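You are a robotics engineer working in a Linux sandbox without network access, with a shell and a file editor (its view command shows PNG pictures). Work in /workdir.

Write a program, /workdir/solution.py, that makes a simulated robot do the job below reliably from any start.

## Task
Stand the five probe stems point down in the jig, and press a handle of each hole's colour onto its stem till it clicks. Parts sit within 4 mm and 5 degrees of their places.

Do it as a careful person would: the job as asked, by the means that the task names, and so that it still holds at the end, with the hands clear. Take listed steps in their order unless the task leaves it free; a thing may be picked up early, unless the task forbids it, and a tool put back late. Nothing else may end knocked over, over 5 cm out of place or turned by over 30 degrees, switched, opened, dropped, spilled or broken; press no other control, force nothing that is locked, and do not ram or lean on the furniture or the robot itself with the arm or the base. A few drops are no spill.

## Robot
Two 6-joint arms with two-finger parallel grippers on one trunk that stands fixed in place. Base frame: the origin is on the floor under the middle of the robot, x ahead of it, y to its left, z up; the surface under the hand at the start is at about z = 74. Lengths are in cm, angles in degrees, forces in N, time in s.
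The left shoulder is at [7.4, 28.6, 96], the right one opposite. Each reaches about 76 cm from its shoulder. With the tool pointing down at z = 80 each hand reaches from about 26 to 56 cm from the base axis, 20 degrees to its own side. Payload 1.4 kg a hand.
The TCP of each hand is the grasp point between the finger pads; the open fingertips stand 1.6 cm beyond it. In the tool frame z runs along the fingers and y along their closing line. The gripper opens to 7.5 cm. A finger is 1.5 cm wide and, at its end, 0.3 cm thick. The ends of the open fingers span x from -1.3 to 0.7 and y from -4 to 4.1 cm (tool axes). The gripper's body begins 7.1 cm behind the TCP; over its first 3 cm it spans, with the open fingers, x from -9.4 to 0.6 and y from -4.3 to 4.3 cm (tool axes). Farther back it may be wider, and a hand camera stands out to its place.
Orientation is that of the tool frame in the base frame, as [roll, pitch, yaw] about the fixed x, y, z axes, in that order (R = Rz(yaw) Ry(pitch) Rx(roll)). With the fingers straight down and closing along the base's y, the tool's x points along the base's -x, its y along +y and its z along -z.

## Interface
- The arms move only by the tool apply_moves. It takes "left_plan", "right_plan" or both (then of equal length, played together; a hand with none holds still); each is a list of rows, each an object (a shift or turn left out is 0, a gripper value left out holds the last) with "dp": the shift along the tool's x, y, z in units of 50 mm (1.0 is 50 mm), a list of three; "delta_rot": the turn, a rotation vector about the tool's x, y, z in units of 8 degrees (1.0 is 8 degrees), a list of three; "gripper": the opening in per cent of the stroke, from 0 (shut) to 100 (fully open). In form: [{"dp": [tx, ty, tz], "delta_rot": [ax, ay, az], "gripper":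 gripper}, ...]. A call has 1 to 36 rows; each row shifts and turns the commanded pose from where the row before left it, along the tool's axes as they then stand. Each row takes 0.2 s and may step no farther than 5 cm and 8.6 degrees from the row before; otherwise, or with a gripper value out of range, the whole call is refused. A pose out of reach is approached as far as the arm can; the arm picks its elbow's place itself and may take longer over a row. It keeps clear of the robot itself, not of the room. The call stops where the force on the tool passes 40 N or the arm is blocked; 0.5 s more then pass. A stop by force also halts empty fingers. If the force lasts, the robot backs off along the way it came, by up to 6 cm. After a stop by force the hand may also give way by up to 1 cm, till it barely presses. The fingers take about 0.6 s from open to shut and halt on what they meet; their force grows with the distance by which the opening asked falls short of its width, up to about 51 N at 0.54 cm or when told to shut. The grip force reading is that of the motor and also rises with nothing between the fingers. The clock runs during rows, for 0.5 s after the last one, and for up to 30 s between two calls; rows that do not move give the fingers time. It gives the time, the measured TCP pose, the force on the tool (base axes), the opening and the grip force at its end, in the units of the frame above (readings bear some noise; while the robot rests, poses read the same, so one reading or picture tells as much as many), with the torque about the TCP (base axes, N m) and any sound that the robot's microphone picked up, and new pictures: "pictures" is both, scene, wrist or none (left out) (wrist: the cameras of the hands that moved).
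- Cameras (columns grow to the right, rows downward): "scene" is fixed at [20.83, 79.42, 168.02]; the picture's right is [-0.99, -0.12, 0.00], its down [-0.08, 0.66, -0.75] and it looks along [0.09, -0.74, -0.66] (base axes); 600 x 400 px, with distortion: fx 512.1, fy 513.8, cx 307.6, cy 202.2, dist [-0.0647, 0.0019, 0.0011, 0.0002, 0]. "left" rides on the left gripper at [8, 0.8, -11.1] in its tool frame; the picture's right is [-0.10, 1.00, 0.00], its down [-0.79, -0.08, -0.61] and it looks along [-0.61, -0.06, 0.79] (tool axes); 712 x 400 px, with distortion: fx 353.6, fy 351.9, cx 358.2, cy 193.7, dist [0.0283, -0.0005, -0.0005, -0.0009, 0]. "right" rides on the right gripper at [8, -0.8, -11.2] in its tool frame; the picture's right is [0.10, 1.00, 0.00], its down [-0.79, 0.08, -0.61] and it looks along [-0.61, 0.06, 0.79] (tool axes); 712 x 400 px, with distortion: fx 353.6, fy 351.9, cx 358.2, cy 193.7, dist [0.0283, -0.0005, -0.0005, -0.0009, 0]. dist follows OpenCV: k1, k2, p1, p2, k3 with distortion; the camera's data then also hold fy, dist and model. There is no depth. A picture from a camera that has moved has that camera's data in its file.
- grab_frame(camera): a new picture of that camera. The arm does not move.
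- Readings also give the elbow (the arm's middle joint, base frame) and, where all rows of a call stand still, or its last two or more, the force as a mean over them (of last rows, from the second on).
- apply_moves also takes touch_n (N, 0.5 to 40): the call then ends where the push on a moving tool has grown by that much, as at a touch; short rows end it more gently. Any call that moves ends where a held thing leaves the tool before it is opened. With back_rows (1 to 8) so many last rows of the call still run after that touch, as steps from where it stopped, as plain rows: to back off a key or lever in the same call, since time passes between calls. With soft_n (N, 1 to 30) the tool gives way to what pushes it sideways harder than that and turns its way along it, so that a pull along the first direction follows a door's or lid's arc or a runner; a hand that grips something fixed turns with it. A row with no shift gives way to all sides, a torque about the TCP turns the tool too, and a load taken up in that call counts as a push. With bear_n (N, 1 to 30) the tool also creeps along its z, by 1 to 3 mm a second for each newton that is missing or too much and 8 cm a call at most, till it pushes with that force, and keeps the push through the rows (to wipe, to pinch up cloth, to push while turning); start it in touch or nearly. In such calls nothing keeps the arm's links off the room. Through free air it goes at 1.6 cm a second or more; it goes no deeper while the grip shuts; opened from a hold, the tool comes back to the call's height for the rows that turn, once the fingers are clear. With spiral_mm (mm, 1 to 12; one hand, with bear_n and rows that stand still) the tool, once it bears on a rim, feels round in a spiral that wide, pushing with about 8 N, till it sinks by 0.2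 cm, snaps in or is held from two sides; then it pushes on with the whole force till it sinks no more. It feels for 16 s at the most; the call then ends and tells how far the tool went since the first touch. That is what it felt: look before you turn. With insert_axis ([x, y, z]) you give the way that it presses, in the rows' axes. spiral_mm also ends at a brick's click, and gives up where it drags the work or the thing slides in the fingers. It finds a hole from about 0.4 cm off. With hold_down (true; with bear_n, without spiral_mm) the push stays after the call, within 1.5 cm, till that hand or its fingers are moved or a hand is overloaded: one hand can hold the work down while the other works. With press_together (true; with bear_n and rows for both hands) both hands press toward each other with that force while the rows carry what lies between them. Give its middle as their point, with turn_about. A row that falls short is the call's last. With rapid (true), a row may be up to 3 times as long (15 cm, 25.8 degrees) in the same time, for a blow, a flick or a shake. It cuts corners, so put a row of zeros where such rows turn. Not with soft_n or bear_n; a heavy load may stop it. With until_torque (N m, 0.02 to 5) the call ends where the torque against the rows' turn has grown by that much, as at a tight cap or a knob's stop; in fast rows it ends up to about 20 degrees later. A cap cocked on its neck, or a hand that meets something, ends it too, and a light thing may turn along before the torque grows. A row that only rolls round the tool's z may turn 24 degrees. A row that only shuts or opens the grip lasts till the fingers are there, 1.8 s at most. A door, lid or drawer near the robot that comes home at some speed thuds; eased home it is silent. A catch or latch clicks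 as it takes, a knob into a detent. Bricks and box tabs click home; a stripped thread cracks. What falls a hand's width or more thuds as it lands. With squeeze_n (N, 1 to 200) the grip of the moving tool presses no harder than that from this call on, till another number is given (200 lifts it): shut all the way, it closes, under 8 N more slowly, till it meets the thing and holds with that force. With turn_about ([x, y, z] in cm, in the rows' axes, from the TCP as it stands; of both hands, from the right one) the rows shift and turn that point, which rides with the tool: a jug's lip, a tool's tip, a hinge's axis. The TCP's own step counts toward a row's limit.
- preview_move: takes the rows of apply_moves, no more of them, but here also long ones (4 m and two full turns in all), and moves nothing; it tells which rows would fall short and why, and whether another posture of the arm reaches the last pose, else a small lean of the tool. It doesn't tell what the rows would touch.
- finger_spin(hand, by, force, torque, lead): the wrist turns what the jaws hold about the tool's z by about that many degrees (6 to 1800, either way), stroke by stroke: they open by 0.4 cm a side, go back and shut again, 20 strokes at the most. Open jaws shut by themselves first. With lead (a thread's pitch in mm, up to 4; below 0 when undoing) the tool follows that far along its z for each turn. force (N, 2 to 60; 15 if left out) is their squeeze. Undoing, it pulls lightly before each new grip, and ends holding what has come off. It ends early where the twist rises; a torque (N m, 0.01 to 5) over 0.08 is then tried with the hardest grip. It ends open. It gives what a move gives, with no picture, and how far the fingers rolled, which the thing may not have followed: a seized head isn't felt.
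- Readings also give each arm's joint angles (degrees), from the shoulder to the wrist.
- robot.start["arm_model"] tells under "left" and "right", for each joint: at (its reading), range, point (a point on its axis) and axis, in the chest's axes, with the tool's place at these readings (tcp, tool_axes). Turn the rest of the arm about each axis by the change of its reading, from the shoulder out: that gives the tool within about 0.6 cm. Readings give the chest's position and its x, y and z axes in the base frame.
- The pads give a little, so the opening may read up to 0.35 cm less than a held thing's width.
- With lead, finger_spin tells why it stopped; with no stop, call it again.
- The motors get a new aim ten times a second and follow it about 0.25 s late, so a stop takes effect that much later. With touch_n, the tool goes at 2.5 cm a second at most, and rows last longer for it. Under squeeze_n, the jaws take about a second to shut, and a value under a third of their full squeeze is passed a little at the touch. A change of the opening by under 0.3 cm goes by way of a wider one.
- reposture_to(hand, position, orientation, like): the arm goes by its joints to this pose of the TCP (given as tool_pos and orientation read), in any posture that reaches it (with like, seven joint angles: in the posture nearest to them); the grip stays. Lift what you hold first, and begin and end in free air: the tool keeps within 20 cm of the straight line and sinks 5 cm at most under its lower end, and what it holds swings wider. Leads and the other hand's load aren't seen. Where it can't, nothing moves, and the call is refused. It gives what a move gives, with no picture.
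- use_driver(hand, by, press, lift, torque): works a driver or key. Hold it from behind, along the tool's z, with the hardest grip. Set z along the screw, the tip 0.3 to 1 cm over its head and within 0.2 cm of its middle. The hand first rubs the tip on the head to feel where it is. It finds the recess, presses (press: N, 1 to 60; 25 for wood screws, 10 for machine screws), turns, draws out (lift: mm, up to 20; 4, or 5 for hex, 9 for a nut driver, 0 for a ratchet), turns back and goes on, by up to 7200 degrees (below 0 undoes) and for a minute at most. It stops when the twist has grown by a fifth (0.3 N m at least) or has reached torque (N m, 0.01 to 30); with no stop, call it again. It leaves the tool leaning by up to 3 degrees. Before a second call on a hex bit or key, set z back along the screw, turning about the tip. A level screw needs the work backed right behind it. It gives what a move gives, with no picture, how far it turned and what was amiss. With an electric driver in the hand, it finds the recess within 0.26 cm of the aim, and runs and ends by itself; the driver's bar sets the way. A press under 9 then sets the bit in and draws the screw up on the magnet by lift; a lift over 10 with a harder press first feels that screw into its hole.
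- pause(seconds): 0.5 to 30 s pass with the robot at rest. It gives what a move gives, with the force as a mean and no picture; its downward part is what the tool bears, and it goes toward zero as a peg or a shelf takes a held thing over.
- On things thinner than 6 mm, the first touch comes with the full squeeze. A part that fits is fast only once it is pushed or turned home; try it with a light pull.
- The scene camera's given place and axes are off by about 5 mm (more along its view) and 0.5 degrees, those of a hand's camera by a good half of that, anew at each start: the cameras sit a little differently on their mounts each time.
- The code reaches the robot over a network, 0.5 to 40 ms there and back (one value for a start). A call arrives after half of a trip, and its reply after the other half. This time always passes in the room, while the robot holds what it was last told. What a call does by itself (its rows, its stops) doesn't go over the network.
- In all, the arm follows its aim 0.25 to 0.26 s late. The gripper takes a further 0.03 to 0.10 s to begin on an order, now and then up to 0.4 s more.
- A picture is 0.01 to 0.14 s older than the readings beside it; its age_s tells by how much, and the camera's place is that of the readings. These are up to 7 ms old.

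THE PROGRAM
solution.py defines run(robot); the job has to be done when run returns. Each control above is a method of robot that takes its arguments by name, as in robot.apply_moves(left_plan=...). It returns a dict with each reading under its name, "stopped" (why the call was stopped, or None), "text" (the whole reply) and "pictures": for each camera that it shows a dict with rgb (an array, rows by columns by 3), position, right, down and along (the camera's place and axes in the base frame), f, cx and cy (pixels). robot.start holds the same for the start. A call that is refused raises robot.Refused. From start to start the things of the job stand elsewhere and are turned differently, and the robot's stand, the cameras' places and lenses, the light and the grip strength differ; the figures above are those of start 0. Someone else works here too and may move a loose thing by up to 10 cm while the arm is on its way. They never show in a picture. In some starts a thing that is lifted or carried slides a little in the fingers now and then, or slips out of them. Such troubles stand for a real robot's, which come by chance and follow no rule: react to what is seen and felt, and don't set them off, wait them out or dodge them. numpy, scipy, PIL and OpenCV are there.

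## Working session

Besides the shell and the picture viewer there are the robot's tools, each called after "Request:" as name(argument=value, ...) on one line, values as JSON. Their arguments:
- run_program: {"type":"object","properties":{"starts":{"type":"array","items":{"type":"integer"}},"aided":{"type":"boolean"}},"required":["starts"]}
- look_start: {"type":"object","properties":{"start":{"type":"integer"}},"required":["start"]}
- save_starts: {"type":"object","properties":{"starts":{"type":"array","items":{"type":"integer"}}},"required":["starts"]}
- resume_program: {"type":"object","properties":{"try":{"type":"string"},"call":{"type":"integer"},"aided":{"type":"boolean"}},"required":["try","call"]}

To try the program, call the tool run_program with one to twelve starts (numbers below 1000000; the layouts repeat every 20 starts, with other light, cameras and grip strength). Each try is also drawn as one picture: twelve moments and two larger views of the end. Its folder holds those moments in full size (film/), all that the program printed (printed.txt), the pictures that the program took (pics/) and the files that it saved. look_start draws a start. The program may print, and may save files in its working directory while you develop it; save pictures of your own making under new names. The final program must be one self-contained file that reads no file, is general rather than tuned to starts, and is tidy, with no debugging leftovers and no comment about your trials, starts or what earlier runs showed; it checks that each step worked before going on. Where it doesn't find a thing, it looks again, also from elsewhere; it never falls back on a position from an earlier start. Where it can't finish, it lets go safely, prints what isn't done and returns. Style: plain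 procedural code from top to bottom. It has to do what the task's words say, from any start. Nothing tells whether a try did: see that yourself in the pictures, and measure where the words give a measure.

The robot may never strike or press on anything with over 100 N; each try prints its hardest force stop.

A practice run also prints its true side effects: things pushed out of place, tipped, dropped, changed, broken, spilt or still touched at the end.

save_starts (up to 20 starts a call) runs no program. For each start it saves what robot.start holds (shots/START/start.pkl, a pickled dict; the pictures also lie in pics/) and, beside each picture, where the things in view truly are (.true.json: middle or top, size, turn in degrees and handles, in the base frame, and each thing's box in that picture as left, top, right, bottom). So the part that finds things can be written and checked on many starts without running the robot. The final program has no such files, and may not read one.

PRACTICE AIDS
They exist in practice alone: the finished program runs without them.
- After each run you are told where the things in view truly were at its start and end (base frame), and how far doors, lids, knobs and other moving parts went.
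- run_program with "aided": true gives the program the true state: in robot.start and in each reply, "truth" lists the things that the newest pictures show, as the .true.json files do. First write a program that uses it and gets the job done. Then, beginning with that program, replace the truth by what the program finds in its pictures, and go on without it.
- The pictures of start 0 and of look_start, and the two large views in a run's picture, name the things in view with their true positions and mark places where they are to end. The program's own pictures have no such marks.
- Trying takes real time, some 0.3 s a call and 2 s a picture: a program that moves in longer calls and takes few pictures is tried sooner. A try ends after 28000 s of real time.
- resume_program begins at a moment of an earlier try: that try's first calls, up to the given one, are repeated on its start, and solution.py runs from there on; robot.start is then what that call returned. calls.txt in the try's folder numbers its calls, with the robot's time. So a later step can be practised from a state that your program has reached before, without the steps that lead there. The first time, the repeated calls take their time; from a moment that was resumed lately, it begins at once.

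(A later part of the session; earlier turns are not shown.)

View /workdir/v/scene_0.png

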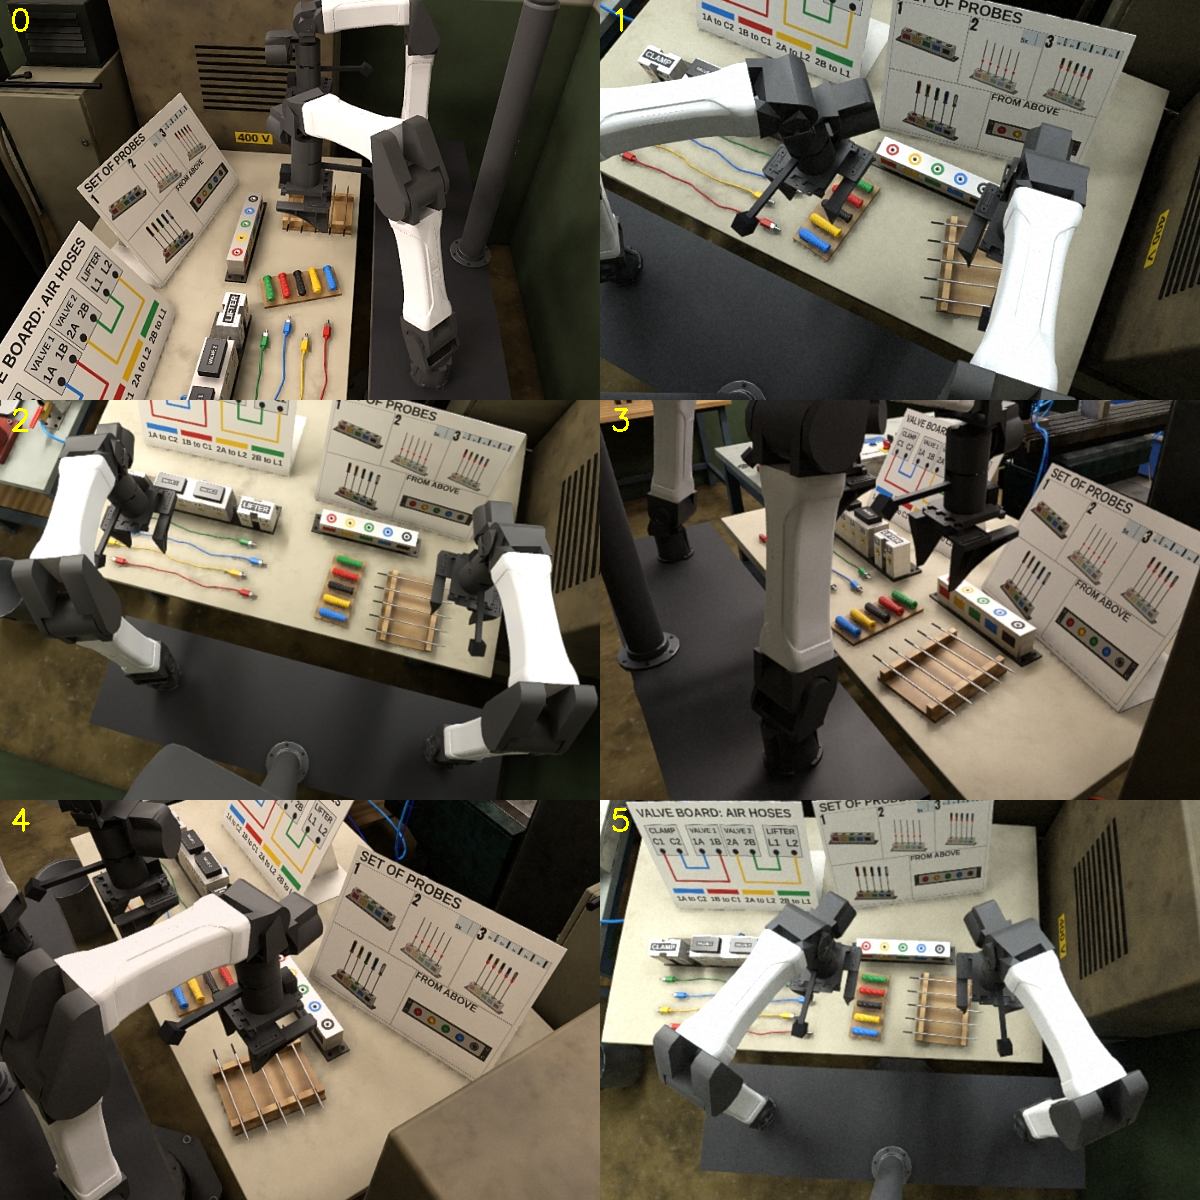

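View /workdir/v/scene_6.png

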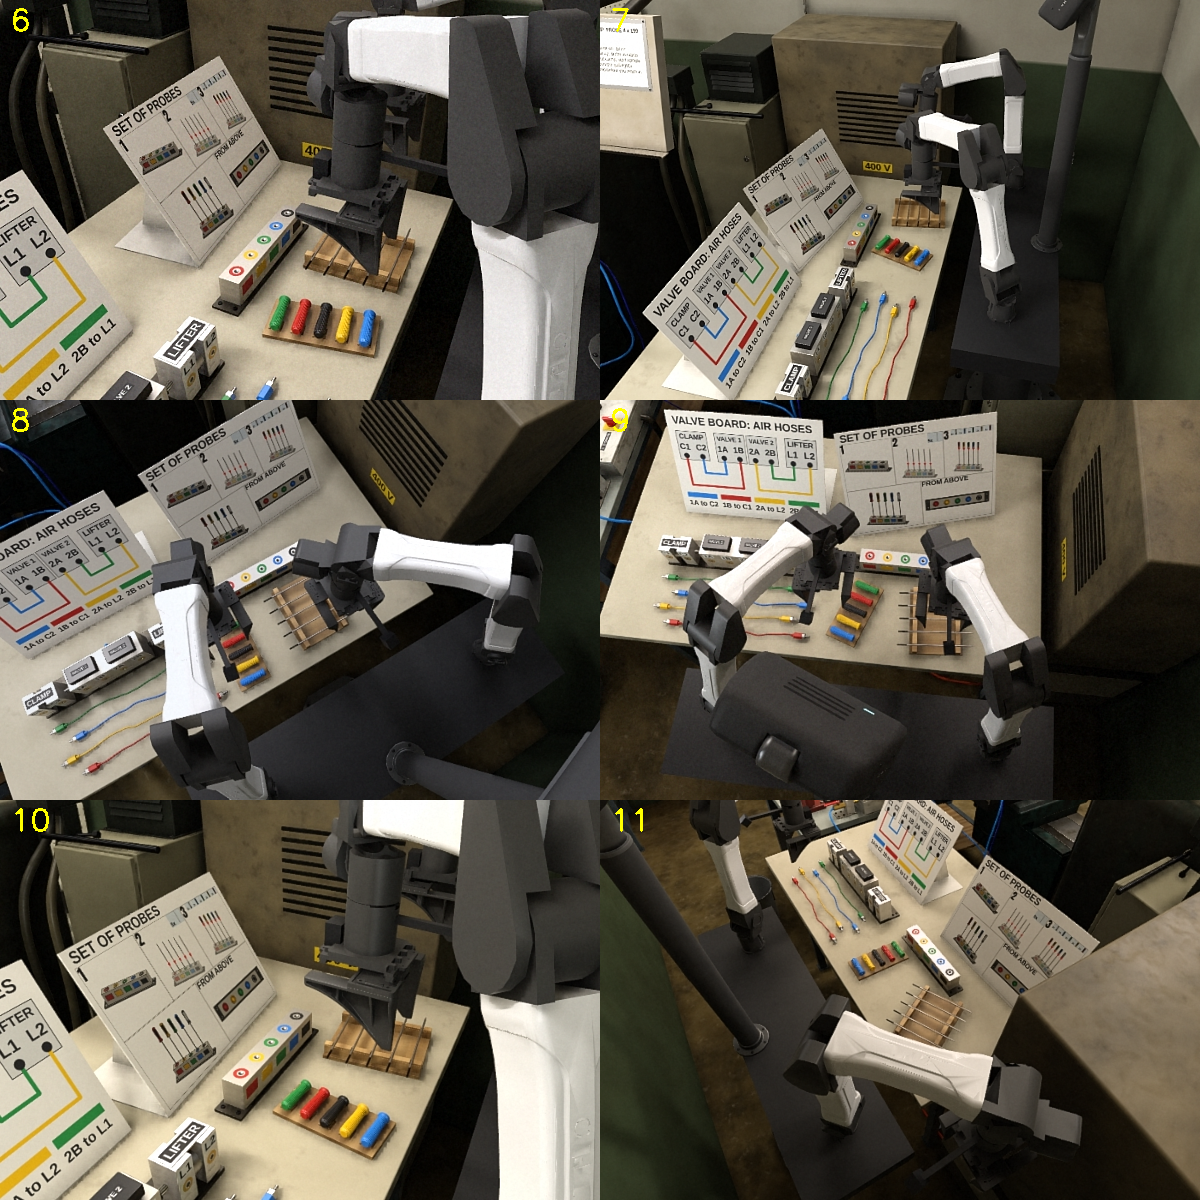

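View /workdir/v/scene_12.png

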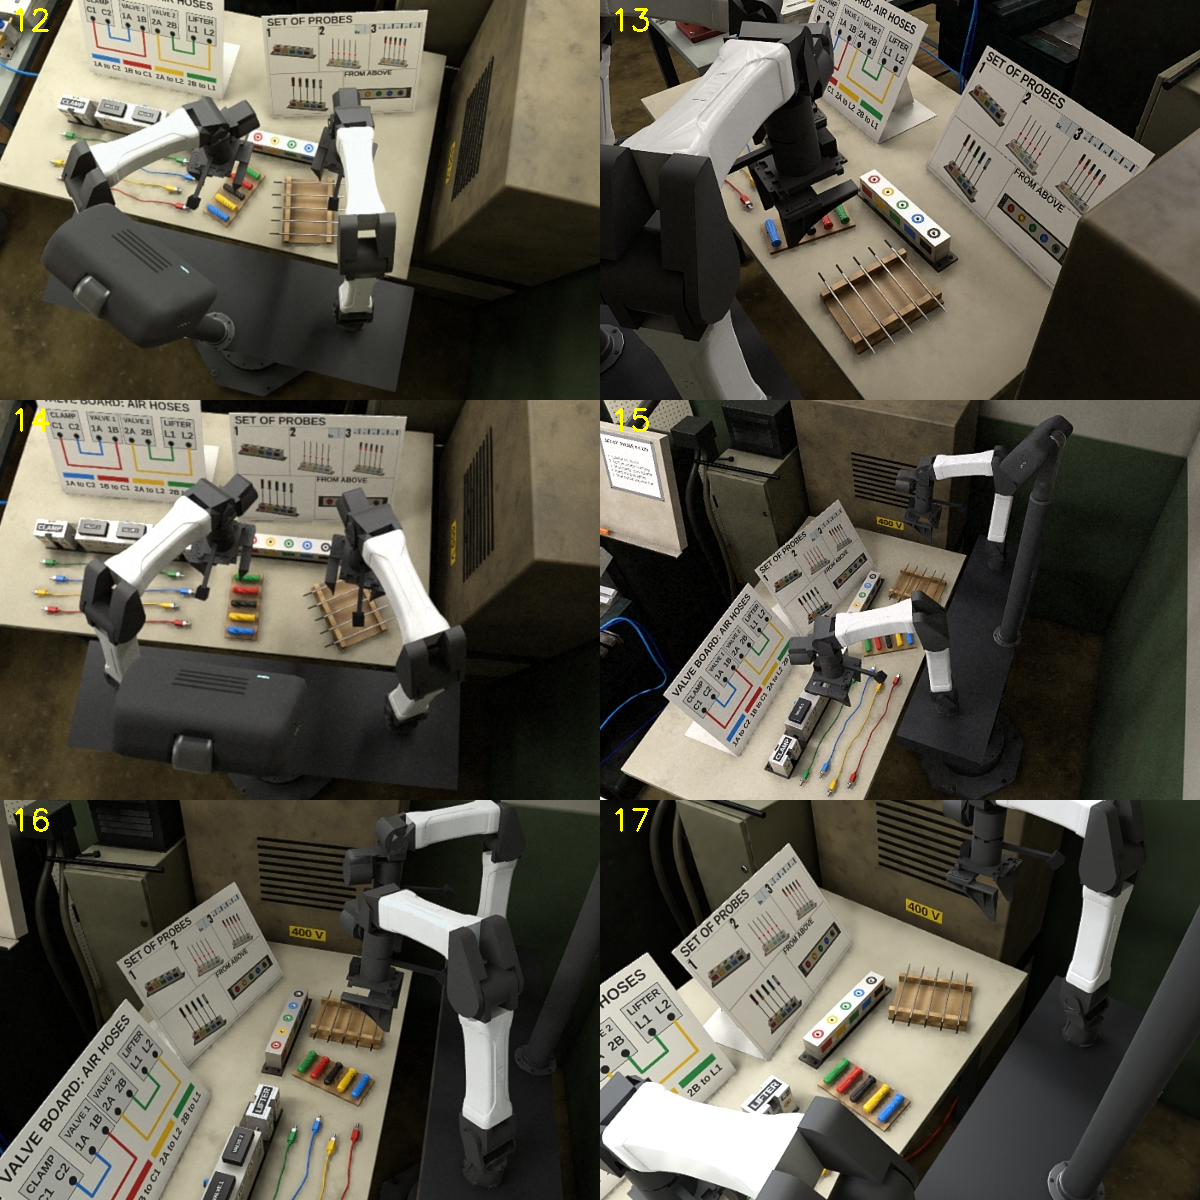

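View /workdir/v/right_0.png

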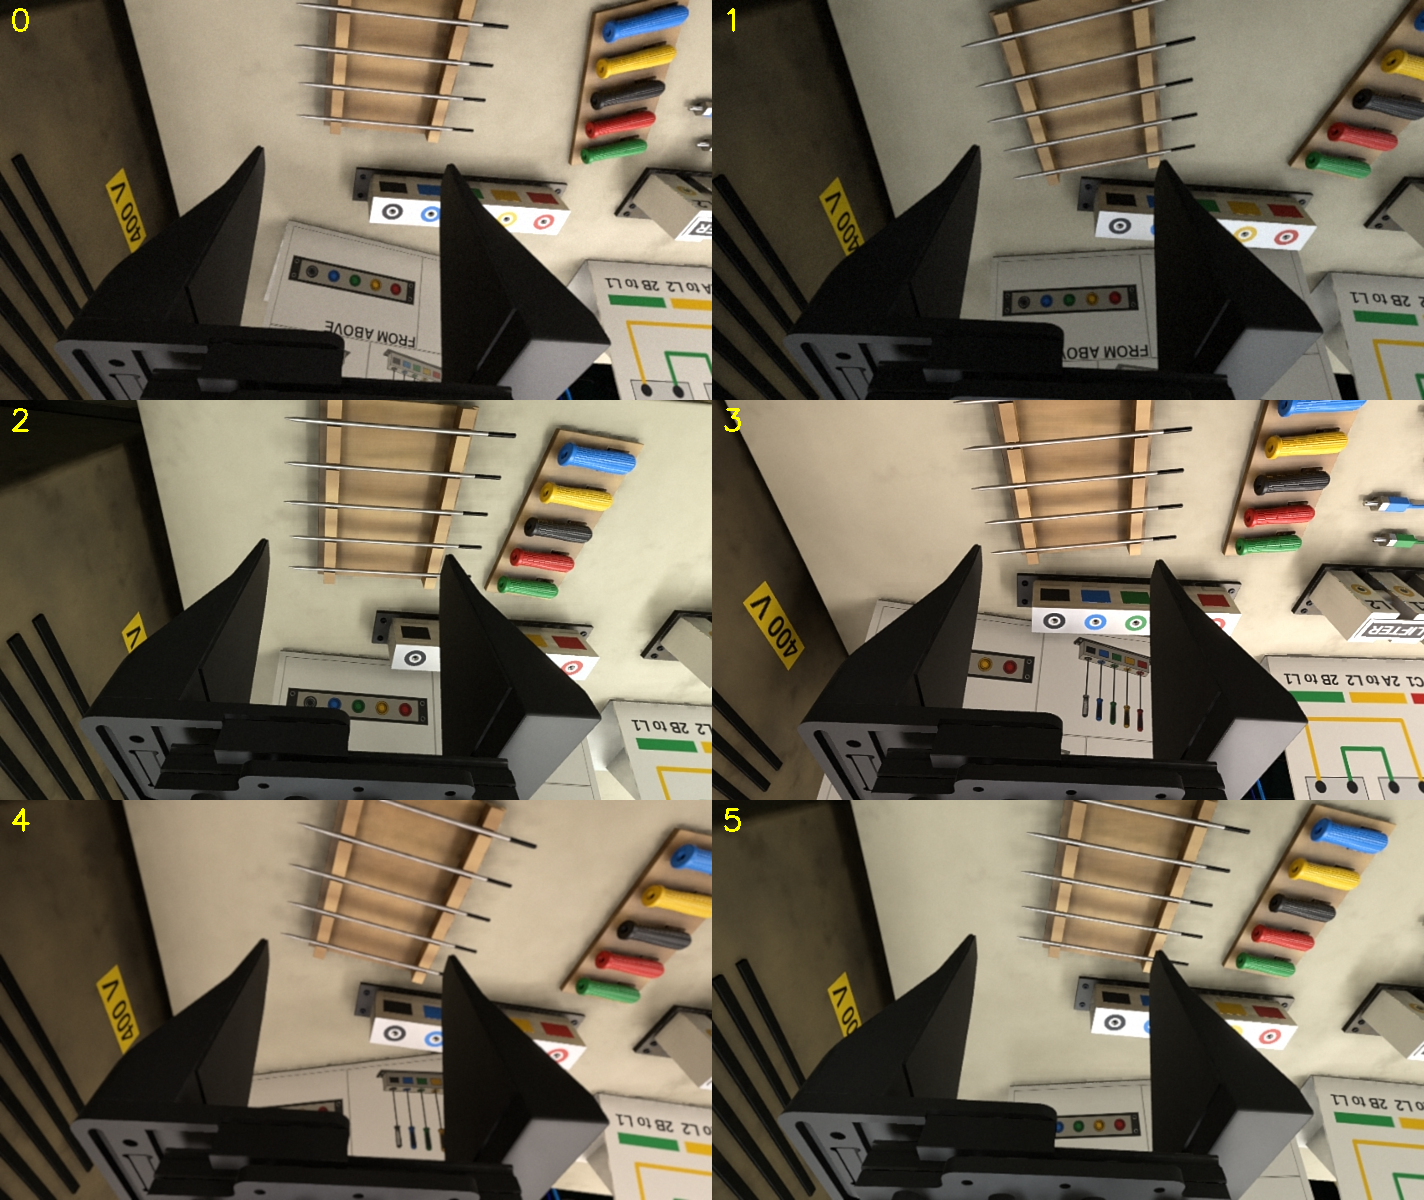

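```bash
cd /workdir; mkdir -p dev; cat > dev/lib0.py <<'EOF'
import numpy as np, cv2, pickle
from scipy.spatial.transform import Rotation as Rot
np.set_printoptions(precision=2, suppress=True, linewidth=160)
S = {}
def pose_of(r, h):
    return np.array(r[h+'_tool_pos'], float), Rot.from_euler('xyz', r[h+'_orientation'], degrees=True).as_matrix()
def frame(z, x):
    z = np.array(z, float); z /= np.linalg.norm(z)
    x = np.array(x, float); x = x - z*(x@z); x /= np.linalg.norm(x)
    return np.column_stack([x, np.cross(z, x), z])
def rows_to(p0, R0, p1, R1, step=4.0, ang=7.0, n=None):
    rv = Rot.from_matrix(R0.T@R1).as_rotvec()
    if n is None:
        n = int(max(1, np.ceil(np.linalg.norm(p1-p0)/step), np.ceil(np.degrees(np.linalg.norm(rv))/ang)))
    rows = []
    for i in range(n):
        Ri = R0@Rot.from_rotvec(rv*i/n).as_matrix()
        rows.append({'dp': (Ri.T@(p1-p0)/n/5).tolist(), 'delta_rot': (np.degrees(rv)/n/8).tolist()})
    return rows
def init(robot):
    S['robot'] = robot; S['r'] = robot.start
    for h in ('left', 'right'):
        S[h] = pose_of(robot.start, h)
def go(h, p, R=None, grip=None, still=0, step=4.0, ang=7.0, verbose=True, **kw):
    p0, R0 = S[h]
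    if R is None: R = R0
    p = np.array(p, float)
    rows = rows_to(p0, R0, p, R, step, ang) + [{'dp':[0,0,0]} for _ in range(still)]
    if grip is not None: rows[0]['gripper'] = grip
    r = S['robot'].apply_moves(**{h+'_plan': rows}, **kw)
    S[h] = (p, R); S['r'] = r
    pm, Rm = pose_of(r, h)
    if verbose: print(h, 't', r['t'], 'cmd', p, 'err', pm-p, 'rot', Rot.from_matrix(Rm@R.T).as_rotvec(degrees=True), 'F', r[h+'_ft_force'], 'gap', r[h+'_finger_gap'], 'q', r[h+'_joint angles'], r['stopped'])
    return r
EOF
cat > dev/e1.py <<'EOF'
def run(robot):
    init(robot)
    D = frame([0,0,-1],[-1,0,0])
    r = go('left', [30, 25, 102], D)
    print(r['text']); print(list(r.keys()))
    r = go('left', [30, 25, 102], D)
    r = go('left', [30, 25, 102], D)
    r = go('left', [30, 25, 102], D)
    r = go('left', [30, 25.2, 102], D)
    r = go('left', [30, 25.4, 102], D)
    r = go('left', [30, 25.6, 102], D)
    r = go('left', [30, 25.8, 102], D)
    r = go('left', [30, 25.6, 102], D)
    r = go('left', [30, 25.4, 102], D)
    r = go('left', [30, 25.2, 102], D)
    r = go('left', [30, 25, 102], D)
    r = go('right', [33, -8, 100], D, pictures='both')
    print(r['text'])
    print(r.get('truth'))
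    T = frame([-0.3,0,-1],[-1,0,0])
    r = go('right', [38, -8, 92], T, pictures='wrist')
    r = go('right', [41, -8, 86], T, pictures='wrist')
    r = go('right', [38, -8, 95], D)
    T = frame([0.7,0,-1],[-1,0,0])
    r = go('right', [44, -10, 96], T, pictures='wrist')
    T = frame([1,0,-0.4],[-1,0,0])
    r = go('right', [44, -10, 96], T, pictures='both')
    r = go('right', [30, -8, 95], D)
    r = go('right', [32, -10, 83], D, pictures='wrist')
    r = go('right', [32, -2, 83], D, pictures='wrist')
    r = go('right', [32, -25, 83], D, pictures='wrist')
EOF
cat dev/lib0.py dev/e1.py > solution.py
```

```text
(no output)
```

Request:
run_program(starts=[0], aided=true)

```text
start 0: the program ran to its end; ended at 24 s after 22 calls; force stops 0; side effects: none; picture: runs/003_start0/film.png
truly, at the start (base frame, cm): probe stem middle [23.5, -21.4, 76.6], turned 90.0 degrees; probe stem middle [27.1, -21.6, 76.6], turned 90.0 degrees; probe stem middle [30.7, -21.8, 76.6], turned 90.0 degrees; probe stem middle [34.3, -21.4, 76.6], turned 90.0 degrees; probe stem middle [37.9, -21.6, 76.6], turned 90.0 degrees; red handle middle [36.0, 5.2, 75.7], turned 102.0 degrees; yellow handle middle [29.2, 2.9, 75.7], turned 102.0 degrees; green handle middle [39.4, 6.4, 75.7], turned 102.0 degrees; blue handle middle [25.8, 1.8, 75.7], turned 102.0 degrees; black handle middle [32.6, 4.1, 75.7], turned 102.0 degrees; handle board middle [32.6, 4.1, 74.5], turned -71.0 degrees; red hose plug middle [25.2, 14.9, 74.7], turned 90.0 degrees; blue hose plug middle [33.8, 14.9, 74.7], turned 90.0 degrees; stem rest middle [30.7, -21.6, 75.4], turned -90.0 degrees; yellow hose plug middle [29.5, 18.9, 74.7], turned 90.0 degrees; green hose plug middle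 [38.1, 18.9, 74.7], turned 90.0 degrees
truly, at the end (base frame, cm): probe stem middle [23.5, -21.4, 76.6], turned 90.0 degrees; probe stem middle [27.1, -21.6, 76.6], turned 90.0 degrees; probe stem middle [30.7, -21.8, 76.6], turned 90.0 degrees; probe stem middle [34.3, -21.4, 76.6], turned 90.0 degrees; probe stem middle [37.9, -21.6, 76.6], turned 90.0 degrees; red handle middle [36.0, 5.2, 75.7], turned 102.0 degrees; yellow handle middle [29.2, 2.9, 75.7], turned 102.0 degrees; green handle middle [39.4, 6.4, 75.7], turned 102.0 degrees; blue handle middle [25.8, 1.8, 75.7], turned 102.0 degrees; black handle middle [32.6, 4.1, 75.7], turned 102.0 degrees; stem rest middle [30.7, -21.6, 75.4], turned -90.0 degrees; yellow hose plug middle [29.5, 18.9, 74.7], turned 90.0 degrees; green hose plug middle [38.1, 18.9, 74.7], turned 90.0 degrees; blue hose plug middle [33.8, 14.9, 74.7], turned 90.0 degrees; red hose plug middle [25.2, 14.9, 74.7], turned 90.0 degrees; handle board middle [32.6, 4.1, 74.5], turned -71.0 degrees
 'blue handle', 'centre': [25.8, 1.8, 75.7], 'size': [1.8, 1.8, 6.6], 'yaw': 102.0, 'tilt': 90, 'foot_top_z': [74.8, 76.6]}, {'name': 'black handle', 'centre': [32.6, 4.1, 75.7], 'size': [1.8, 1.8, 6.6], 'yaw': 102.0, 'tilt': 90, 'foot_top_z': [74.8, 76.6]}, {'name': 'yellow hose plug', 'centre': [29.5, 18.9, 74.7], 'size': [1.5, 1.7, 4.3], 'yaw': 90.0, 'tilt': 90, 'foot_top_z': [74.0, 75.5]}, {'name': 'handle board', 'centre': [32.6, 4.1, 74.5], 'size': [8.4, 18.0, 1.1], 'yaw': -71.0, 'tilt': 0, 'foot_top_z': [74.0, 75.1]}, {'name': 'stem rest', 'centre': [30.7, -21.6, 75.4], 'size': [14.0, 18.0, 2.8], 'yaw': -90.0, 'tilt': 0, 'foot_top_z': [74.0, 76.7]}, {'name': 'green hose plug', 'centre': [38.1, 18.9, 74.7], 'size': [1.5, 1.7, 4.3],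 'yaw': 90.0, 'tilt': 90, 'foot_top_z': [74.0, 75.5]}, {'name': 'blue hose plug', 'centre': [33.8, 14.9, 74.7], 'size': [1.5, 1.7, 4.3], 'yaw': 90.0, 'tilt': 90, 'foot_top_z': [74.0, 75.5]}, {'name': 'red hose plug', 'centre': [25.2, 14.9, 74.7], 'size': [1.5, 1.7, 4.3], 'yaw': 90.0, 'tilt': 90, 'foot_top_z': [74.0, 75.5]}]
right t 12.3 cmd [38. -8. 92.] err [-2.52 -0.2   3.72] rot [-0.73 -9.5  -0.35] F [-6.9, -3.1, -3.8] gap 7.51 q [31.4, 36.7, 0.0, 62.8, 86.9, 86.8, 31.7] None
right t 13.3 cmd [41. -8. 86.] err [-2.33 -0.2   4.32] rot [-1.01 -7.89 -0.28] F [-8.8, -3.8, -3.0] gap 7.51 q [29.1, 46.4, 0.0, 59.1, 82.6, 86.5, 29.3] None
right t 14.4 cmd [38. -8. 95.] err [-3.21  0.12  4.13] rot [ 0.87 -7.69  1.05] F [4.8, 1.8, 3.3] gap 7.51 q [35.3, 22.3, 0.0, 74.4, 76.5, 93.7, 34.1] None
right t 16.0 cmd [ 44. -10.  96.] err [-3.9  -0.21  4.29] rot [-0.02 -5.71 -0.4 ] F [4.0, 2.9, 2.6] gap 7.51 q [36.7, 3.9, 0.0, 100.9, 40.8, 113.2, 29.9] None
right t 17.5 cmd [ 44. -10.  96.] err [-3.69 -0.16  3.48] rot [-1.   -5.34  0.5 ] F [2.8, 2.7, 1.2] gap 7.51 q [45.4, -8.0, 0.0, 137.2, -16.5, 132.9, 14.9] None
right t 20.1 cmd [30. -8. 95.] err [-2.78 -0.19  2.4 ] rot [ -0.12 -10.7    0.78] F [-3.1, -3.9, -3.3] gap 7.51 q [44.2, 6.9, 0.0, 97.6, 67.8, 97.4, 42.9] None
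right t 21.4 cmd [ 32. -10.  83.] err [-1.71 -0.15  3.53] rot [-0.74 -8.5  -0.55] F [-0.1, 1.0, 2.7] gap 7.51 q [37.4, 15.8, 0.0, 112.4, 45.5, 95.8, 37.6] None
right t 22.4 cmd [32. -2. 83.] err [-1.23  0.12  3.63] rot [ 1.7  -9.78  1.33] F [-3.8, -4.0, 0.0] gap 7.51 q [46.5, 25.7, 0.0, 98.2, 48.0, 95.8, 44.7] None
right t 24.1 cmd [ 32. -25.  83.] err [-1.25 -0.07  3.02] rot [-1.03 -7.88 -1.96] F [4.9, 1.1, -0.7] gap 7.51 q [10.8, 4.6, 0.0, 127.2, 40.6, 92.6, 12.6] None
```

```bash
cd /workdir; ls -R runs/003_start0 | head -70; cut -c1-260 runs/003_start0/printed.txt; cat runs/003_start0/calls.txt | cut -c1-200 | head -30
```

```text
runs/003_start0:
calls.txt
film
film.png
pics
printed.txt
solution.py

runs/003_start0/film:
00_0s.png
01_0s.png
02_5s.png
03_5s.png
04_11s.png
05_11s.png
06_18s.png
07_18s.png
08_24s.png
09_24s.png
10_24s.png
11_24s.png

runs/003_start0/pics:
000_left.json
000_left.png
000_right.json
000_right.png
000_scene.json
000_scene.png
014_right.json
014_right.png
014_scene.json
014_scene.png
015_right.json
015_right.png
016_right.json
016_right.png
018_right.json
018_right.png
019_right.json
019_right.png
019_scene.json
019_scene.png
021_right.json
021_right.png
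022_right.json
022_right.png
023_right.json
023_right.png
left t 1.8 cmd [ 30.  25. 102.] err [ 0.33 -0.19 -0.39] rot [ 0.41 -0.39  1.6 ] F [3.2, -0.1, 2.2] gap 7.51 q [10.3, 4.4, 0.0, 91.7, 83.6, 90.5, 11.9] None
t: 1.8
left_tool_pos: [30.33, 24.81, 101.61]
left_orientation: [179.6, 0.4, -178.4]
left_ft_force: [3.2, -0.1, 2.2]
left_ft_torque: [-0.01, -0.06, 0.11]
left_finger_gap: 7.51
left_grasp_force: 0.0
left_joint angles: [10.3, 4.4, 0.0, 91.7, 83.6, 90.5, 11.9]
left_elbow: [10.0, 29.32, 122.31]
right_tool_pos: [29.35, -26.42, 101.71]
right_orientation: [179.5, -0.1, -179.8]
right_ft_force: [-0.2, 0.4, -0.4]
right_ft_torque: [0.03, -0.01, 0.0]
right_finger_gap: 7.51
right_grasp_force: 0.0
right_joint angles: [7.1, 2.2, 0.0, 94.0, 83.9, 89.5, 6.9]
right_elbow: [8.99, -29.59, 122.4]
left joints allow a turn about the tool's z of: [130.0, -110.0]
chest position: [-0.01, 0.01, 95.99]
chest axes: [[1.0, 0.0, 0.0], [0.0, 1.0, 0.0], [0.0, 0.0, 1.0]]
['stopped', 'text', 't', 'left_tool_pos', 'left_orientation', 'left_ft_force', 'left_ft_torque', 'left_finger_gap', 'left_grasp_force', 'left_joint angles', 'left_elbow', 'right_tool_pos', 'right_orientation', 'right_ft_force', 'right_ft_torque', 'right_finger
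left t 2.5 cmd [ 30.  25. 102.] err [ 0.27  0.01 -0.35] rot [ 0.4 -0.2  0.5] F [4.2, -1.2, 0.9] gap 7.51 q [10.0, 4.4, 0.0, 91.7, 83.8, 90.4, 10.5] None
left t 3.2 cmd [ 30.  25. 102.] err [ 0.27  0.01 -0.35] rot [ 0.4 -0.2  0.4] F [5.1, -0.6, 0.9] gap 7.51 q [10.0, 4.4, 0.0, 91.7, 83.8, 90.4, 10.5] None
left t 4.0 cmd [ 30.  25. 102.] err [ 0.26  0.02 -0.35] rot [ 0.4 -0.2  0.4] F [4.5, -1.8, 2.0] gap 7.51 q [10.0, 4.4, 0.0, 91.7, 83.8, 90.4, 10.5] None
left t 4.7 cmd [ 30.   25.2 102. ] err [ 0.26 -0.06 -0.37] rot [ 0.4 -0.1  0.2] F [3.3, -2.5, 1.4] gap 7.51 q [9.8, 4.4, 0.0, 91.7, 83.8, 90.4, 10.0] None
left t 5.5 cmd [ 30.   25.4 102. ] err [ 0.19 -0.07 -0.36] rot [0.4 0.1 0.2] F [2.8, -1.3, 0.3] gap 7.51 q [9.4, 4.4, 0.0, 91.7, 84.1, 90.4, 9.6] None
left t 6.2 cmd [ 30.   25.6 102. ] err [ 0.2  -0.05 -0.34] rot [0.4 0.1 0.2] F [1.0, -0.3, 0.2] gap 7.51 q [9.0, 4.4, 0.0, 91.7, 84.1, 90.4, 9.3] None
left t 6.9 cmd [ 30.   25.8 102. ] err [ 0.23 -0.07 -0.35] rot [0.4 0.2 0.2] F [0.9, -0.8, -0.2] gap 7.51 q [8.7, 4.4, 0.0, 91.7, 84.1, 90.4, 8.9] None
left t 7.7 cmd [ 30.   25.6 102. ] err [ 0.22  0.09 -0.35] rot [0.4 0.2 0.1] F [0.6, -0.3, 0.0] gap 7.51 q [8.7, 4.4, 0.0, 91.7, 84.1, 90.4, 8.9] None
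left t 8.4 cmd [ 30.   25.4 102. ] err [ 0.2   0.2  -0.32] rot [ 0.4  0.2 -0. ] F [2.0, -0.1, 0.6] gap 7.51 q [8.9, 4.4, 0.0, 91.7, 84.1, 90.3, 8.9] None
left t 9.1 cmd [ 30.   25.2 102. ] err [ 0.19  0.37 -0.32] rot [ 0.4  0.2 -0.1] F [1.4, 1.1, -0.5] gap 7.51 q [9.0, 4.4, 0.0, 91.7, 84.1, 90.3, 8.9] None
left t 9.8 cmd [ 30.  25. 102.] err [ 0.14  0.35 -0.31] rot [ 0.4  0.2 -0.2] F [0.8, 1.4, -1.2] gap 7.51 q [9.5, 4.4, 0.0, 91.7, 84.1, 90.3, 9.3] None
right t 11.4 cmd [ 33.  -8. 100.] err [ 0.16  0.14 -0.09] rot [ 1.11 -0.49  1.5 ] F [-5.4, -2.8, -3.7] gap 7.51 q [34.9, 25.3, 0.0, 69.0, 84.6, 89.4, 33.4] None
t: 11.4
left_tool_pos: [30.13, 25.34, 101.69]
left_orientation: [179.6, -0.2, 179.8]
left_ft_force: [0.0, 0.5, -0.5]
left_ft_torque: [0.01, -0.07, -0.07]
left_finger_gap: 7.51
left_grasp_force: 0.1
left_joint angles: [9.5, 4.4, 0.0, 91.7, 84.2, 90.3, 9.3]
left_elbow: [9.98, 29.29, 122.3]
right_tool_pos: [33.16, -7.86, 99.91]
right_orientation: [178.9, 0.5, -178.5]
right_ft_force: [-5.4, -2.8, -3.7]
right_ft_torque: [0.02, 0.01, 0.06]
right_finger_gap: 7.51
right_grasp_force: 0.1
right_joint angles: [34.9, 25.3, 0.0, 69.0, 84.6, 89.4, 33.4]
right_elbow: [16.9, -22.4, 119.91]
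right joints allow a turn about the tool's z of: [80.0, -160.0]
chest position: [-0.01, 0.01, 95.99]
chest axes: [[1.0, 0.0, 0.0], [0.0, 1.0, 0.0], [0.0, 0.0, 1.0]]
[{'name': 'probe stem', 'centre': [23.5, -21.4, 76.6], 'size': [0.4, 0.4, 19.9], 'yaw': 90.0, 'tilt': 90, 'foot_top_z': [76.4, 76.8]}, {'name': 'probe stem', 'centre': [27.1, -21.6, 76.6], 'size': [0.4, 0.4, 19.9], 'yaw': 90.0, 'tilt': 90, 'foot_top_z': [76.4,
right t 12.3 cmd [38. -8. 92.] err [-2.52 -0.2   3.72] rot [-0.73 -9.5  -0.35] F [-6.9, -3.1, -3.8] gap 7.51 q [31.4, 36.7, 0.0, 62.8, 86.9, 86.8, 31.7] None
right t 13.3 cmd [41. -8. 86.] err [-2.33 -0.2   4.32] rot [-1.01 -7.89 -0.28] F [-8.8, -3.8, -3.0] gap 7.51 q [29.1, 46.4, 0.0, 59.1, 82.6, 86.5, 29.3] None
right t 14.4 cmd [38. -8. 95.] err [-3.21  0.12  4.13] rot [ 0.87 -7.69  1.05] F [4.8, 1.8, 3.3] gap 7.51 q [35.3, 22.3, 0.0, 74.4, 76.5, 93.7, 34.1] None
right t 16.0 cmd [ 44. -10.  96.] err [-3.9  -0.21  4.29] rot [-0.02 -5.71 -0.4 ] F [4.0, 2.9, 2.6] gap 7.51 q [36.7, 3.9, 0.0, 100.9, 40.8, 113.2, 29.9] None
right t 17.5 cmd [ 44. -10.  96.] err [-3.69 -0.16  3.48] rot [-1.   -5.34  0.5 ] F [2.8, 2.7, 1.2] gap 7.51 q [45.4, -8.0, 0.0, 137.2, -16.5, 132.9, 14.9] None
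right t 20.1 cmd [30. -8. 95.] err [-2.78 -0.19  2.4 ] rot [ -0.12 -10.7    0.78] F [-3.1, -3.9, -3.3] gap 7.51 q [44.2, 6.9, 0.0, 97.6, 67.8, 97.4, 42.9] None
right t 21.4 cmd [ 32. -10.  83.] err [-1.71 -0.15  3.53] rot [-0.74 -8.5  -0.55] F [-0.1, 1.0, 2.7] gap 7.51 q [37.4, 15.8, 0.0, 112.4, 45.5, 95.8, 37.6] None
right t 22.4 cmd [32. -2. 83.] err [-1.23  0.12  3.63] rot [ 1.7  -9.78  1.33] F [-3.8, -4.0, 0.0] gap 7.51 q [46.5, 25.7, 0.0, 98.2, 48.0, 95.8, 44.7] None
right t 24.1 cmd [ 32. -25.  83.] err [-1.25 -0.07  3.02] rot [-1.03 -7.88 -1.96] F [4.9, 1.1, -0.7] gap 7.51 q [10.8, 4.6, 0.0, 127.2, 40.6, 92.6, 12.6] None
1 1.8 s apply_moves
2 2.5 s apply_moves
3 3.2 s apply_moves
4 4.0 s apply_moves
5 4.7 s apply_moves
6 5.5 s apply_moves
7 6.2 s apply_moves
8 6.9 s apply_moves
9 7.7 s apply_moves
10 8.4 s apply_moves
11 9.1 s apply_moves
12 9.8 s apply_moves
13 11.4 s apply_moves
14 12.3 s apply_moves
15 13.3 s apply_moves
16 14.4 s apply_moves
17 16.0 s apply_moves
18 17.5 s apply_moves
19 20.1 s apply_moves
20 21.4 s apply_moves
21 22.4 s apply_moves
22 24.1 s apply_moves
```

View /workdir/runs/003_start0/film.png

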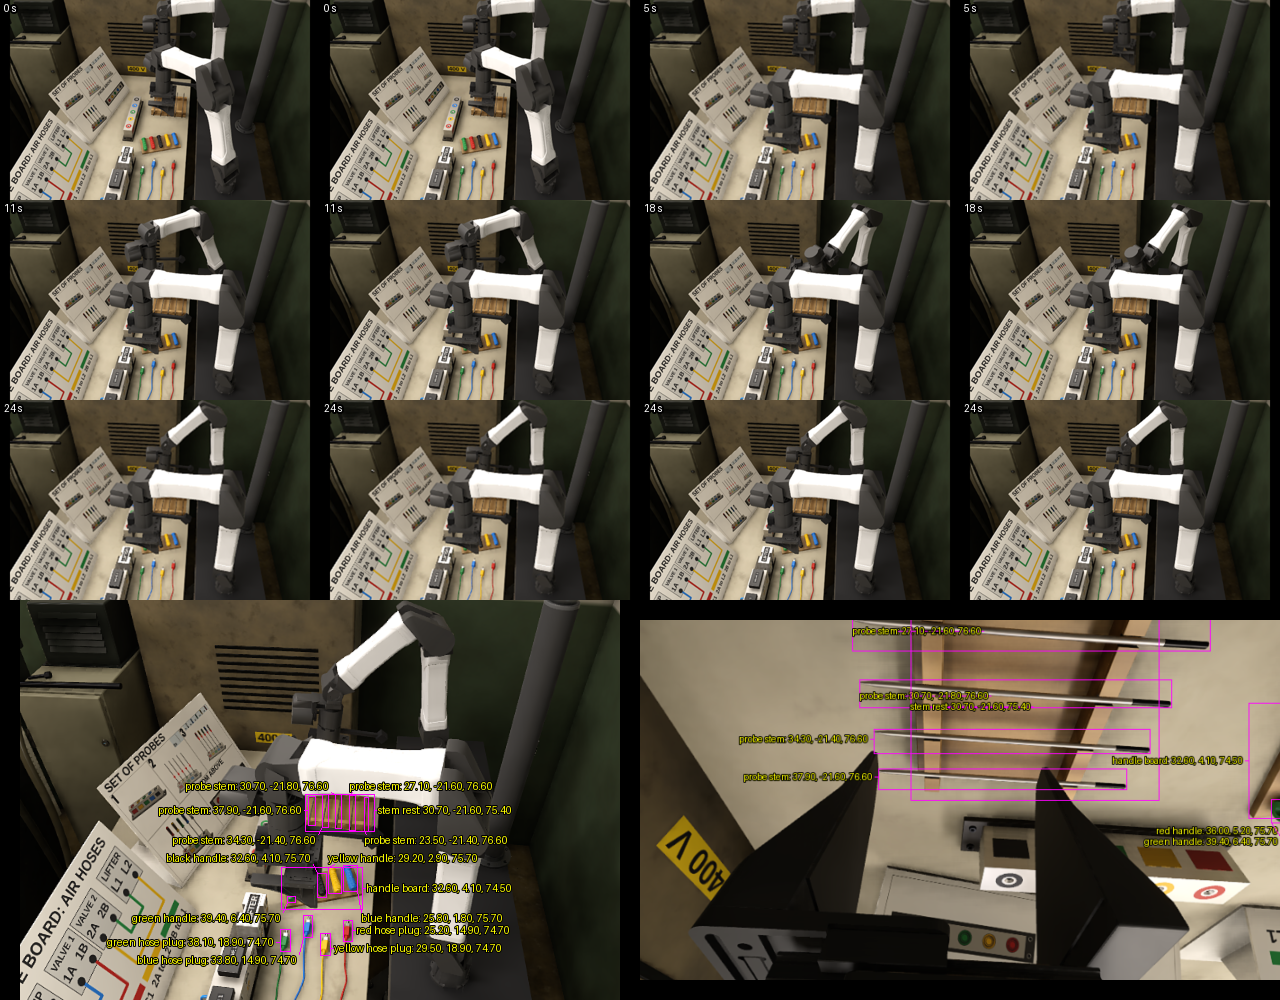

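```bash
cd /workdir; cat > dev/mont.py <<'EOF'
import sys, cv2, numpy as np
def mont(files, out, cols=2, scale=1.0, crop=None):
    ims=[]
    for f in files:
        im = cv2.imread(f) if isinstance(f,str) else f
        if crop: im = im[crop[1]:crop[3], crop[0]:crop[2]]
        im = cv2.resize(im,None,fx=scale,fy=scale,interpolation=cv2.INTER_CUBIC if scale>1 else cv2.INTER_AREA)
        if isinstance(f,str): cv2.putText(im,f.split('/')[-1][:-4],(4,14),0,0.5,(0,255,255),1)
        ims.append(im)
    H=max(i.shape[0] for i in ims); W=max(i.shape[1] for i in ims)
    ims=[cv2.copyMakeBorder(i,0,H-i.shape[0],0,W-i.shape[1],0) for i in ims]
    while len(ims)%cols: ims.append(np.zeros_like(ims[0]))
    cv2.imwrite(out,np.vstack([np.hstack(ims[i:i+cols]) for i in range(0,len(ims),cols)]))
if __name__=='__main__':
    a=sys.argv[1:]
    crop=None
    if a[0].startswith('crop='): crop=[int(v) for v in a[0][5:].split(',')]; a=a[1:]
    mont(a[3:],a[0],int(a[1]),float(a[2]),crop)
EOF
cd runs/003_start0/pics; python3 /workdir/dev/mont.py /workdir/v/a.png 2 1 015_right.png 016_right.png 018_right.png 019_right.png 021_right.png 022_right.png
```

```text
(no output)
```

View /workdir/v/a.png

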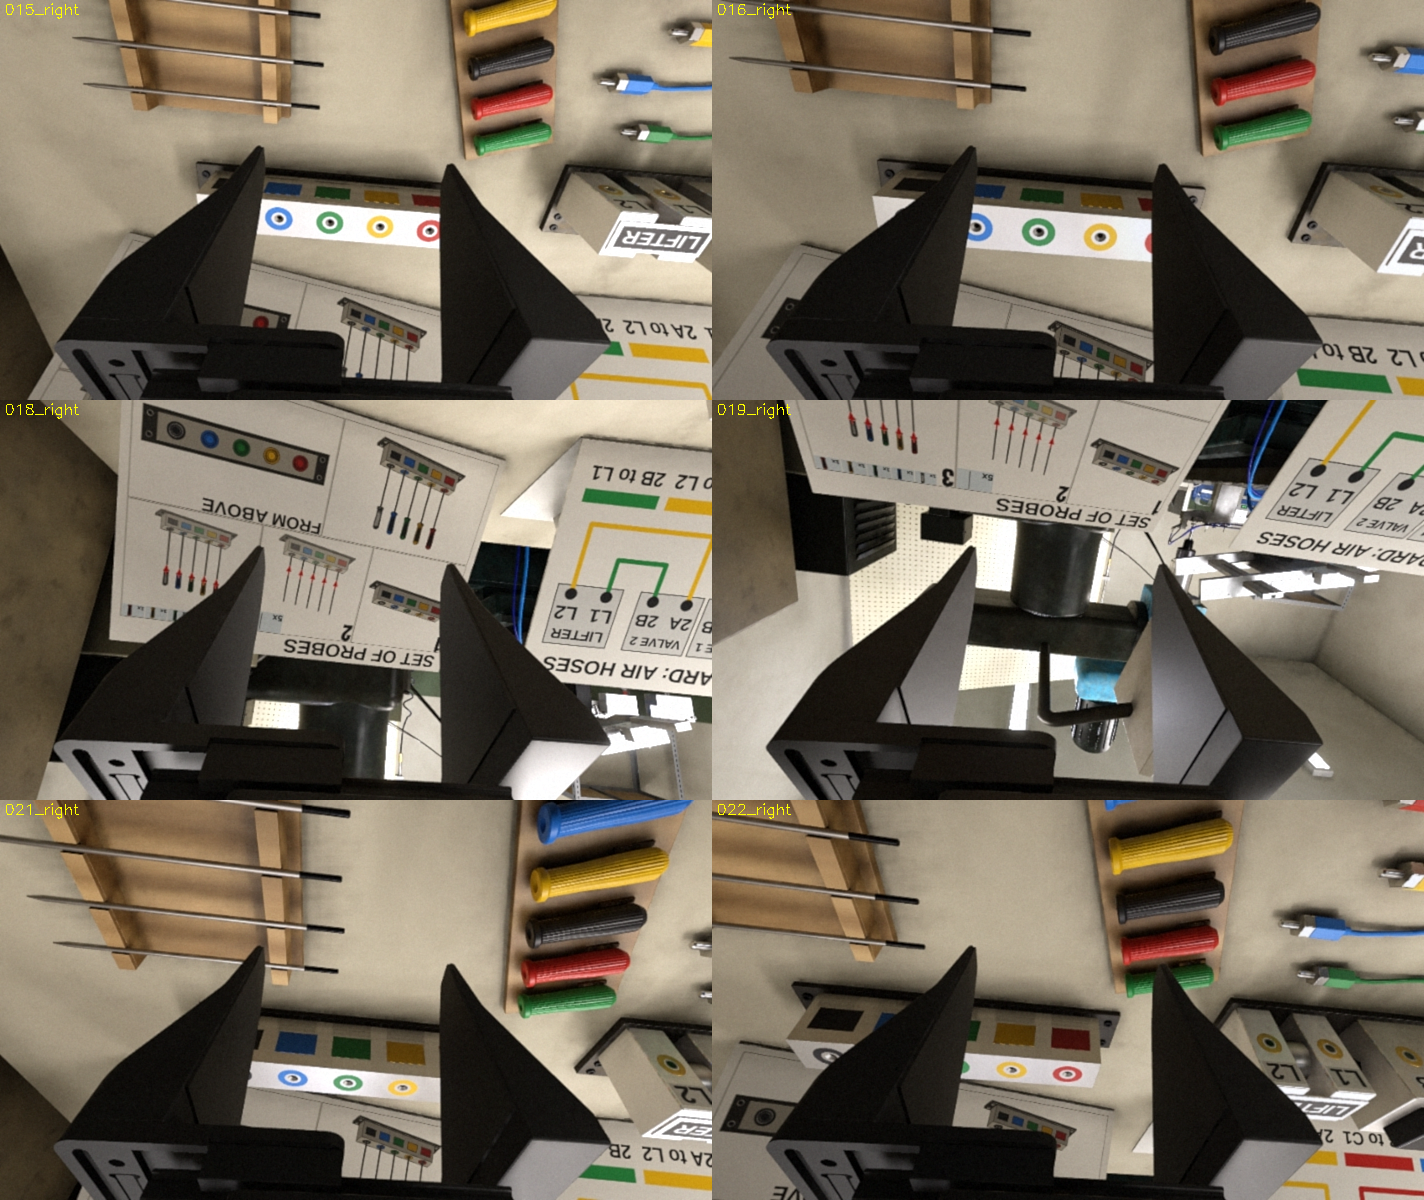

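```bash
cd /workdir; python3 -c "
import cv2, numpy as np, sys
sys.path.insert(0,'dev')
from mont import mont
P='runs/003_start0/pics/'
def c(f,x,y,w=120,h=80): return cv2.imread(P+f)[y:y+h,x:x+w]
mont([c('016_right.png',290,190),c('021_right.png',510,0),c('021_right.png',510,80),c('021_right.png',250,50),c('021_right.png',15,80),c('022_right.png',380,20)],'v/a.png',2,5)
"
```

```text
(no output)
```

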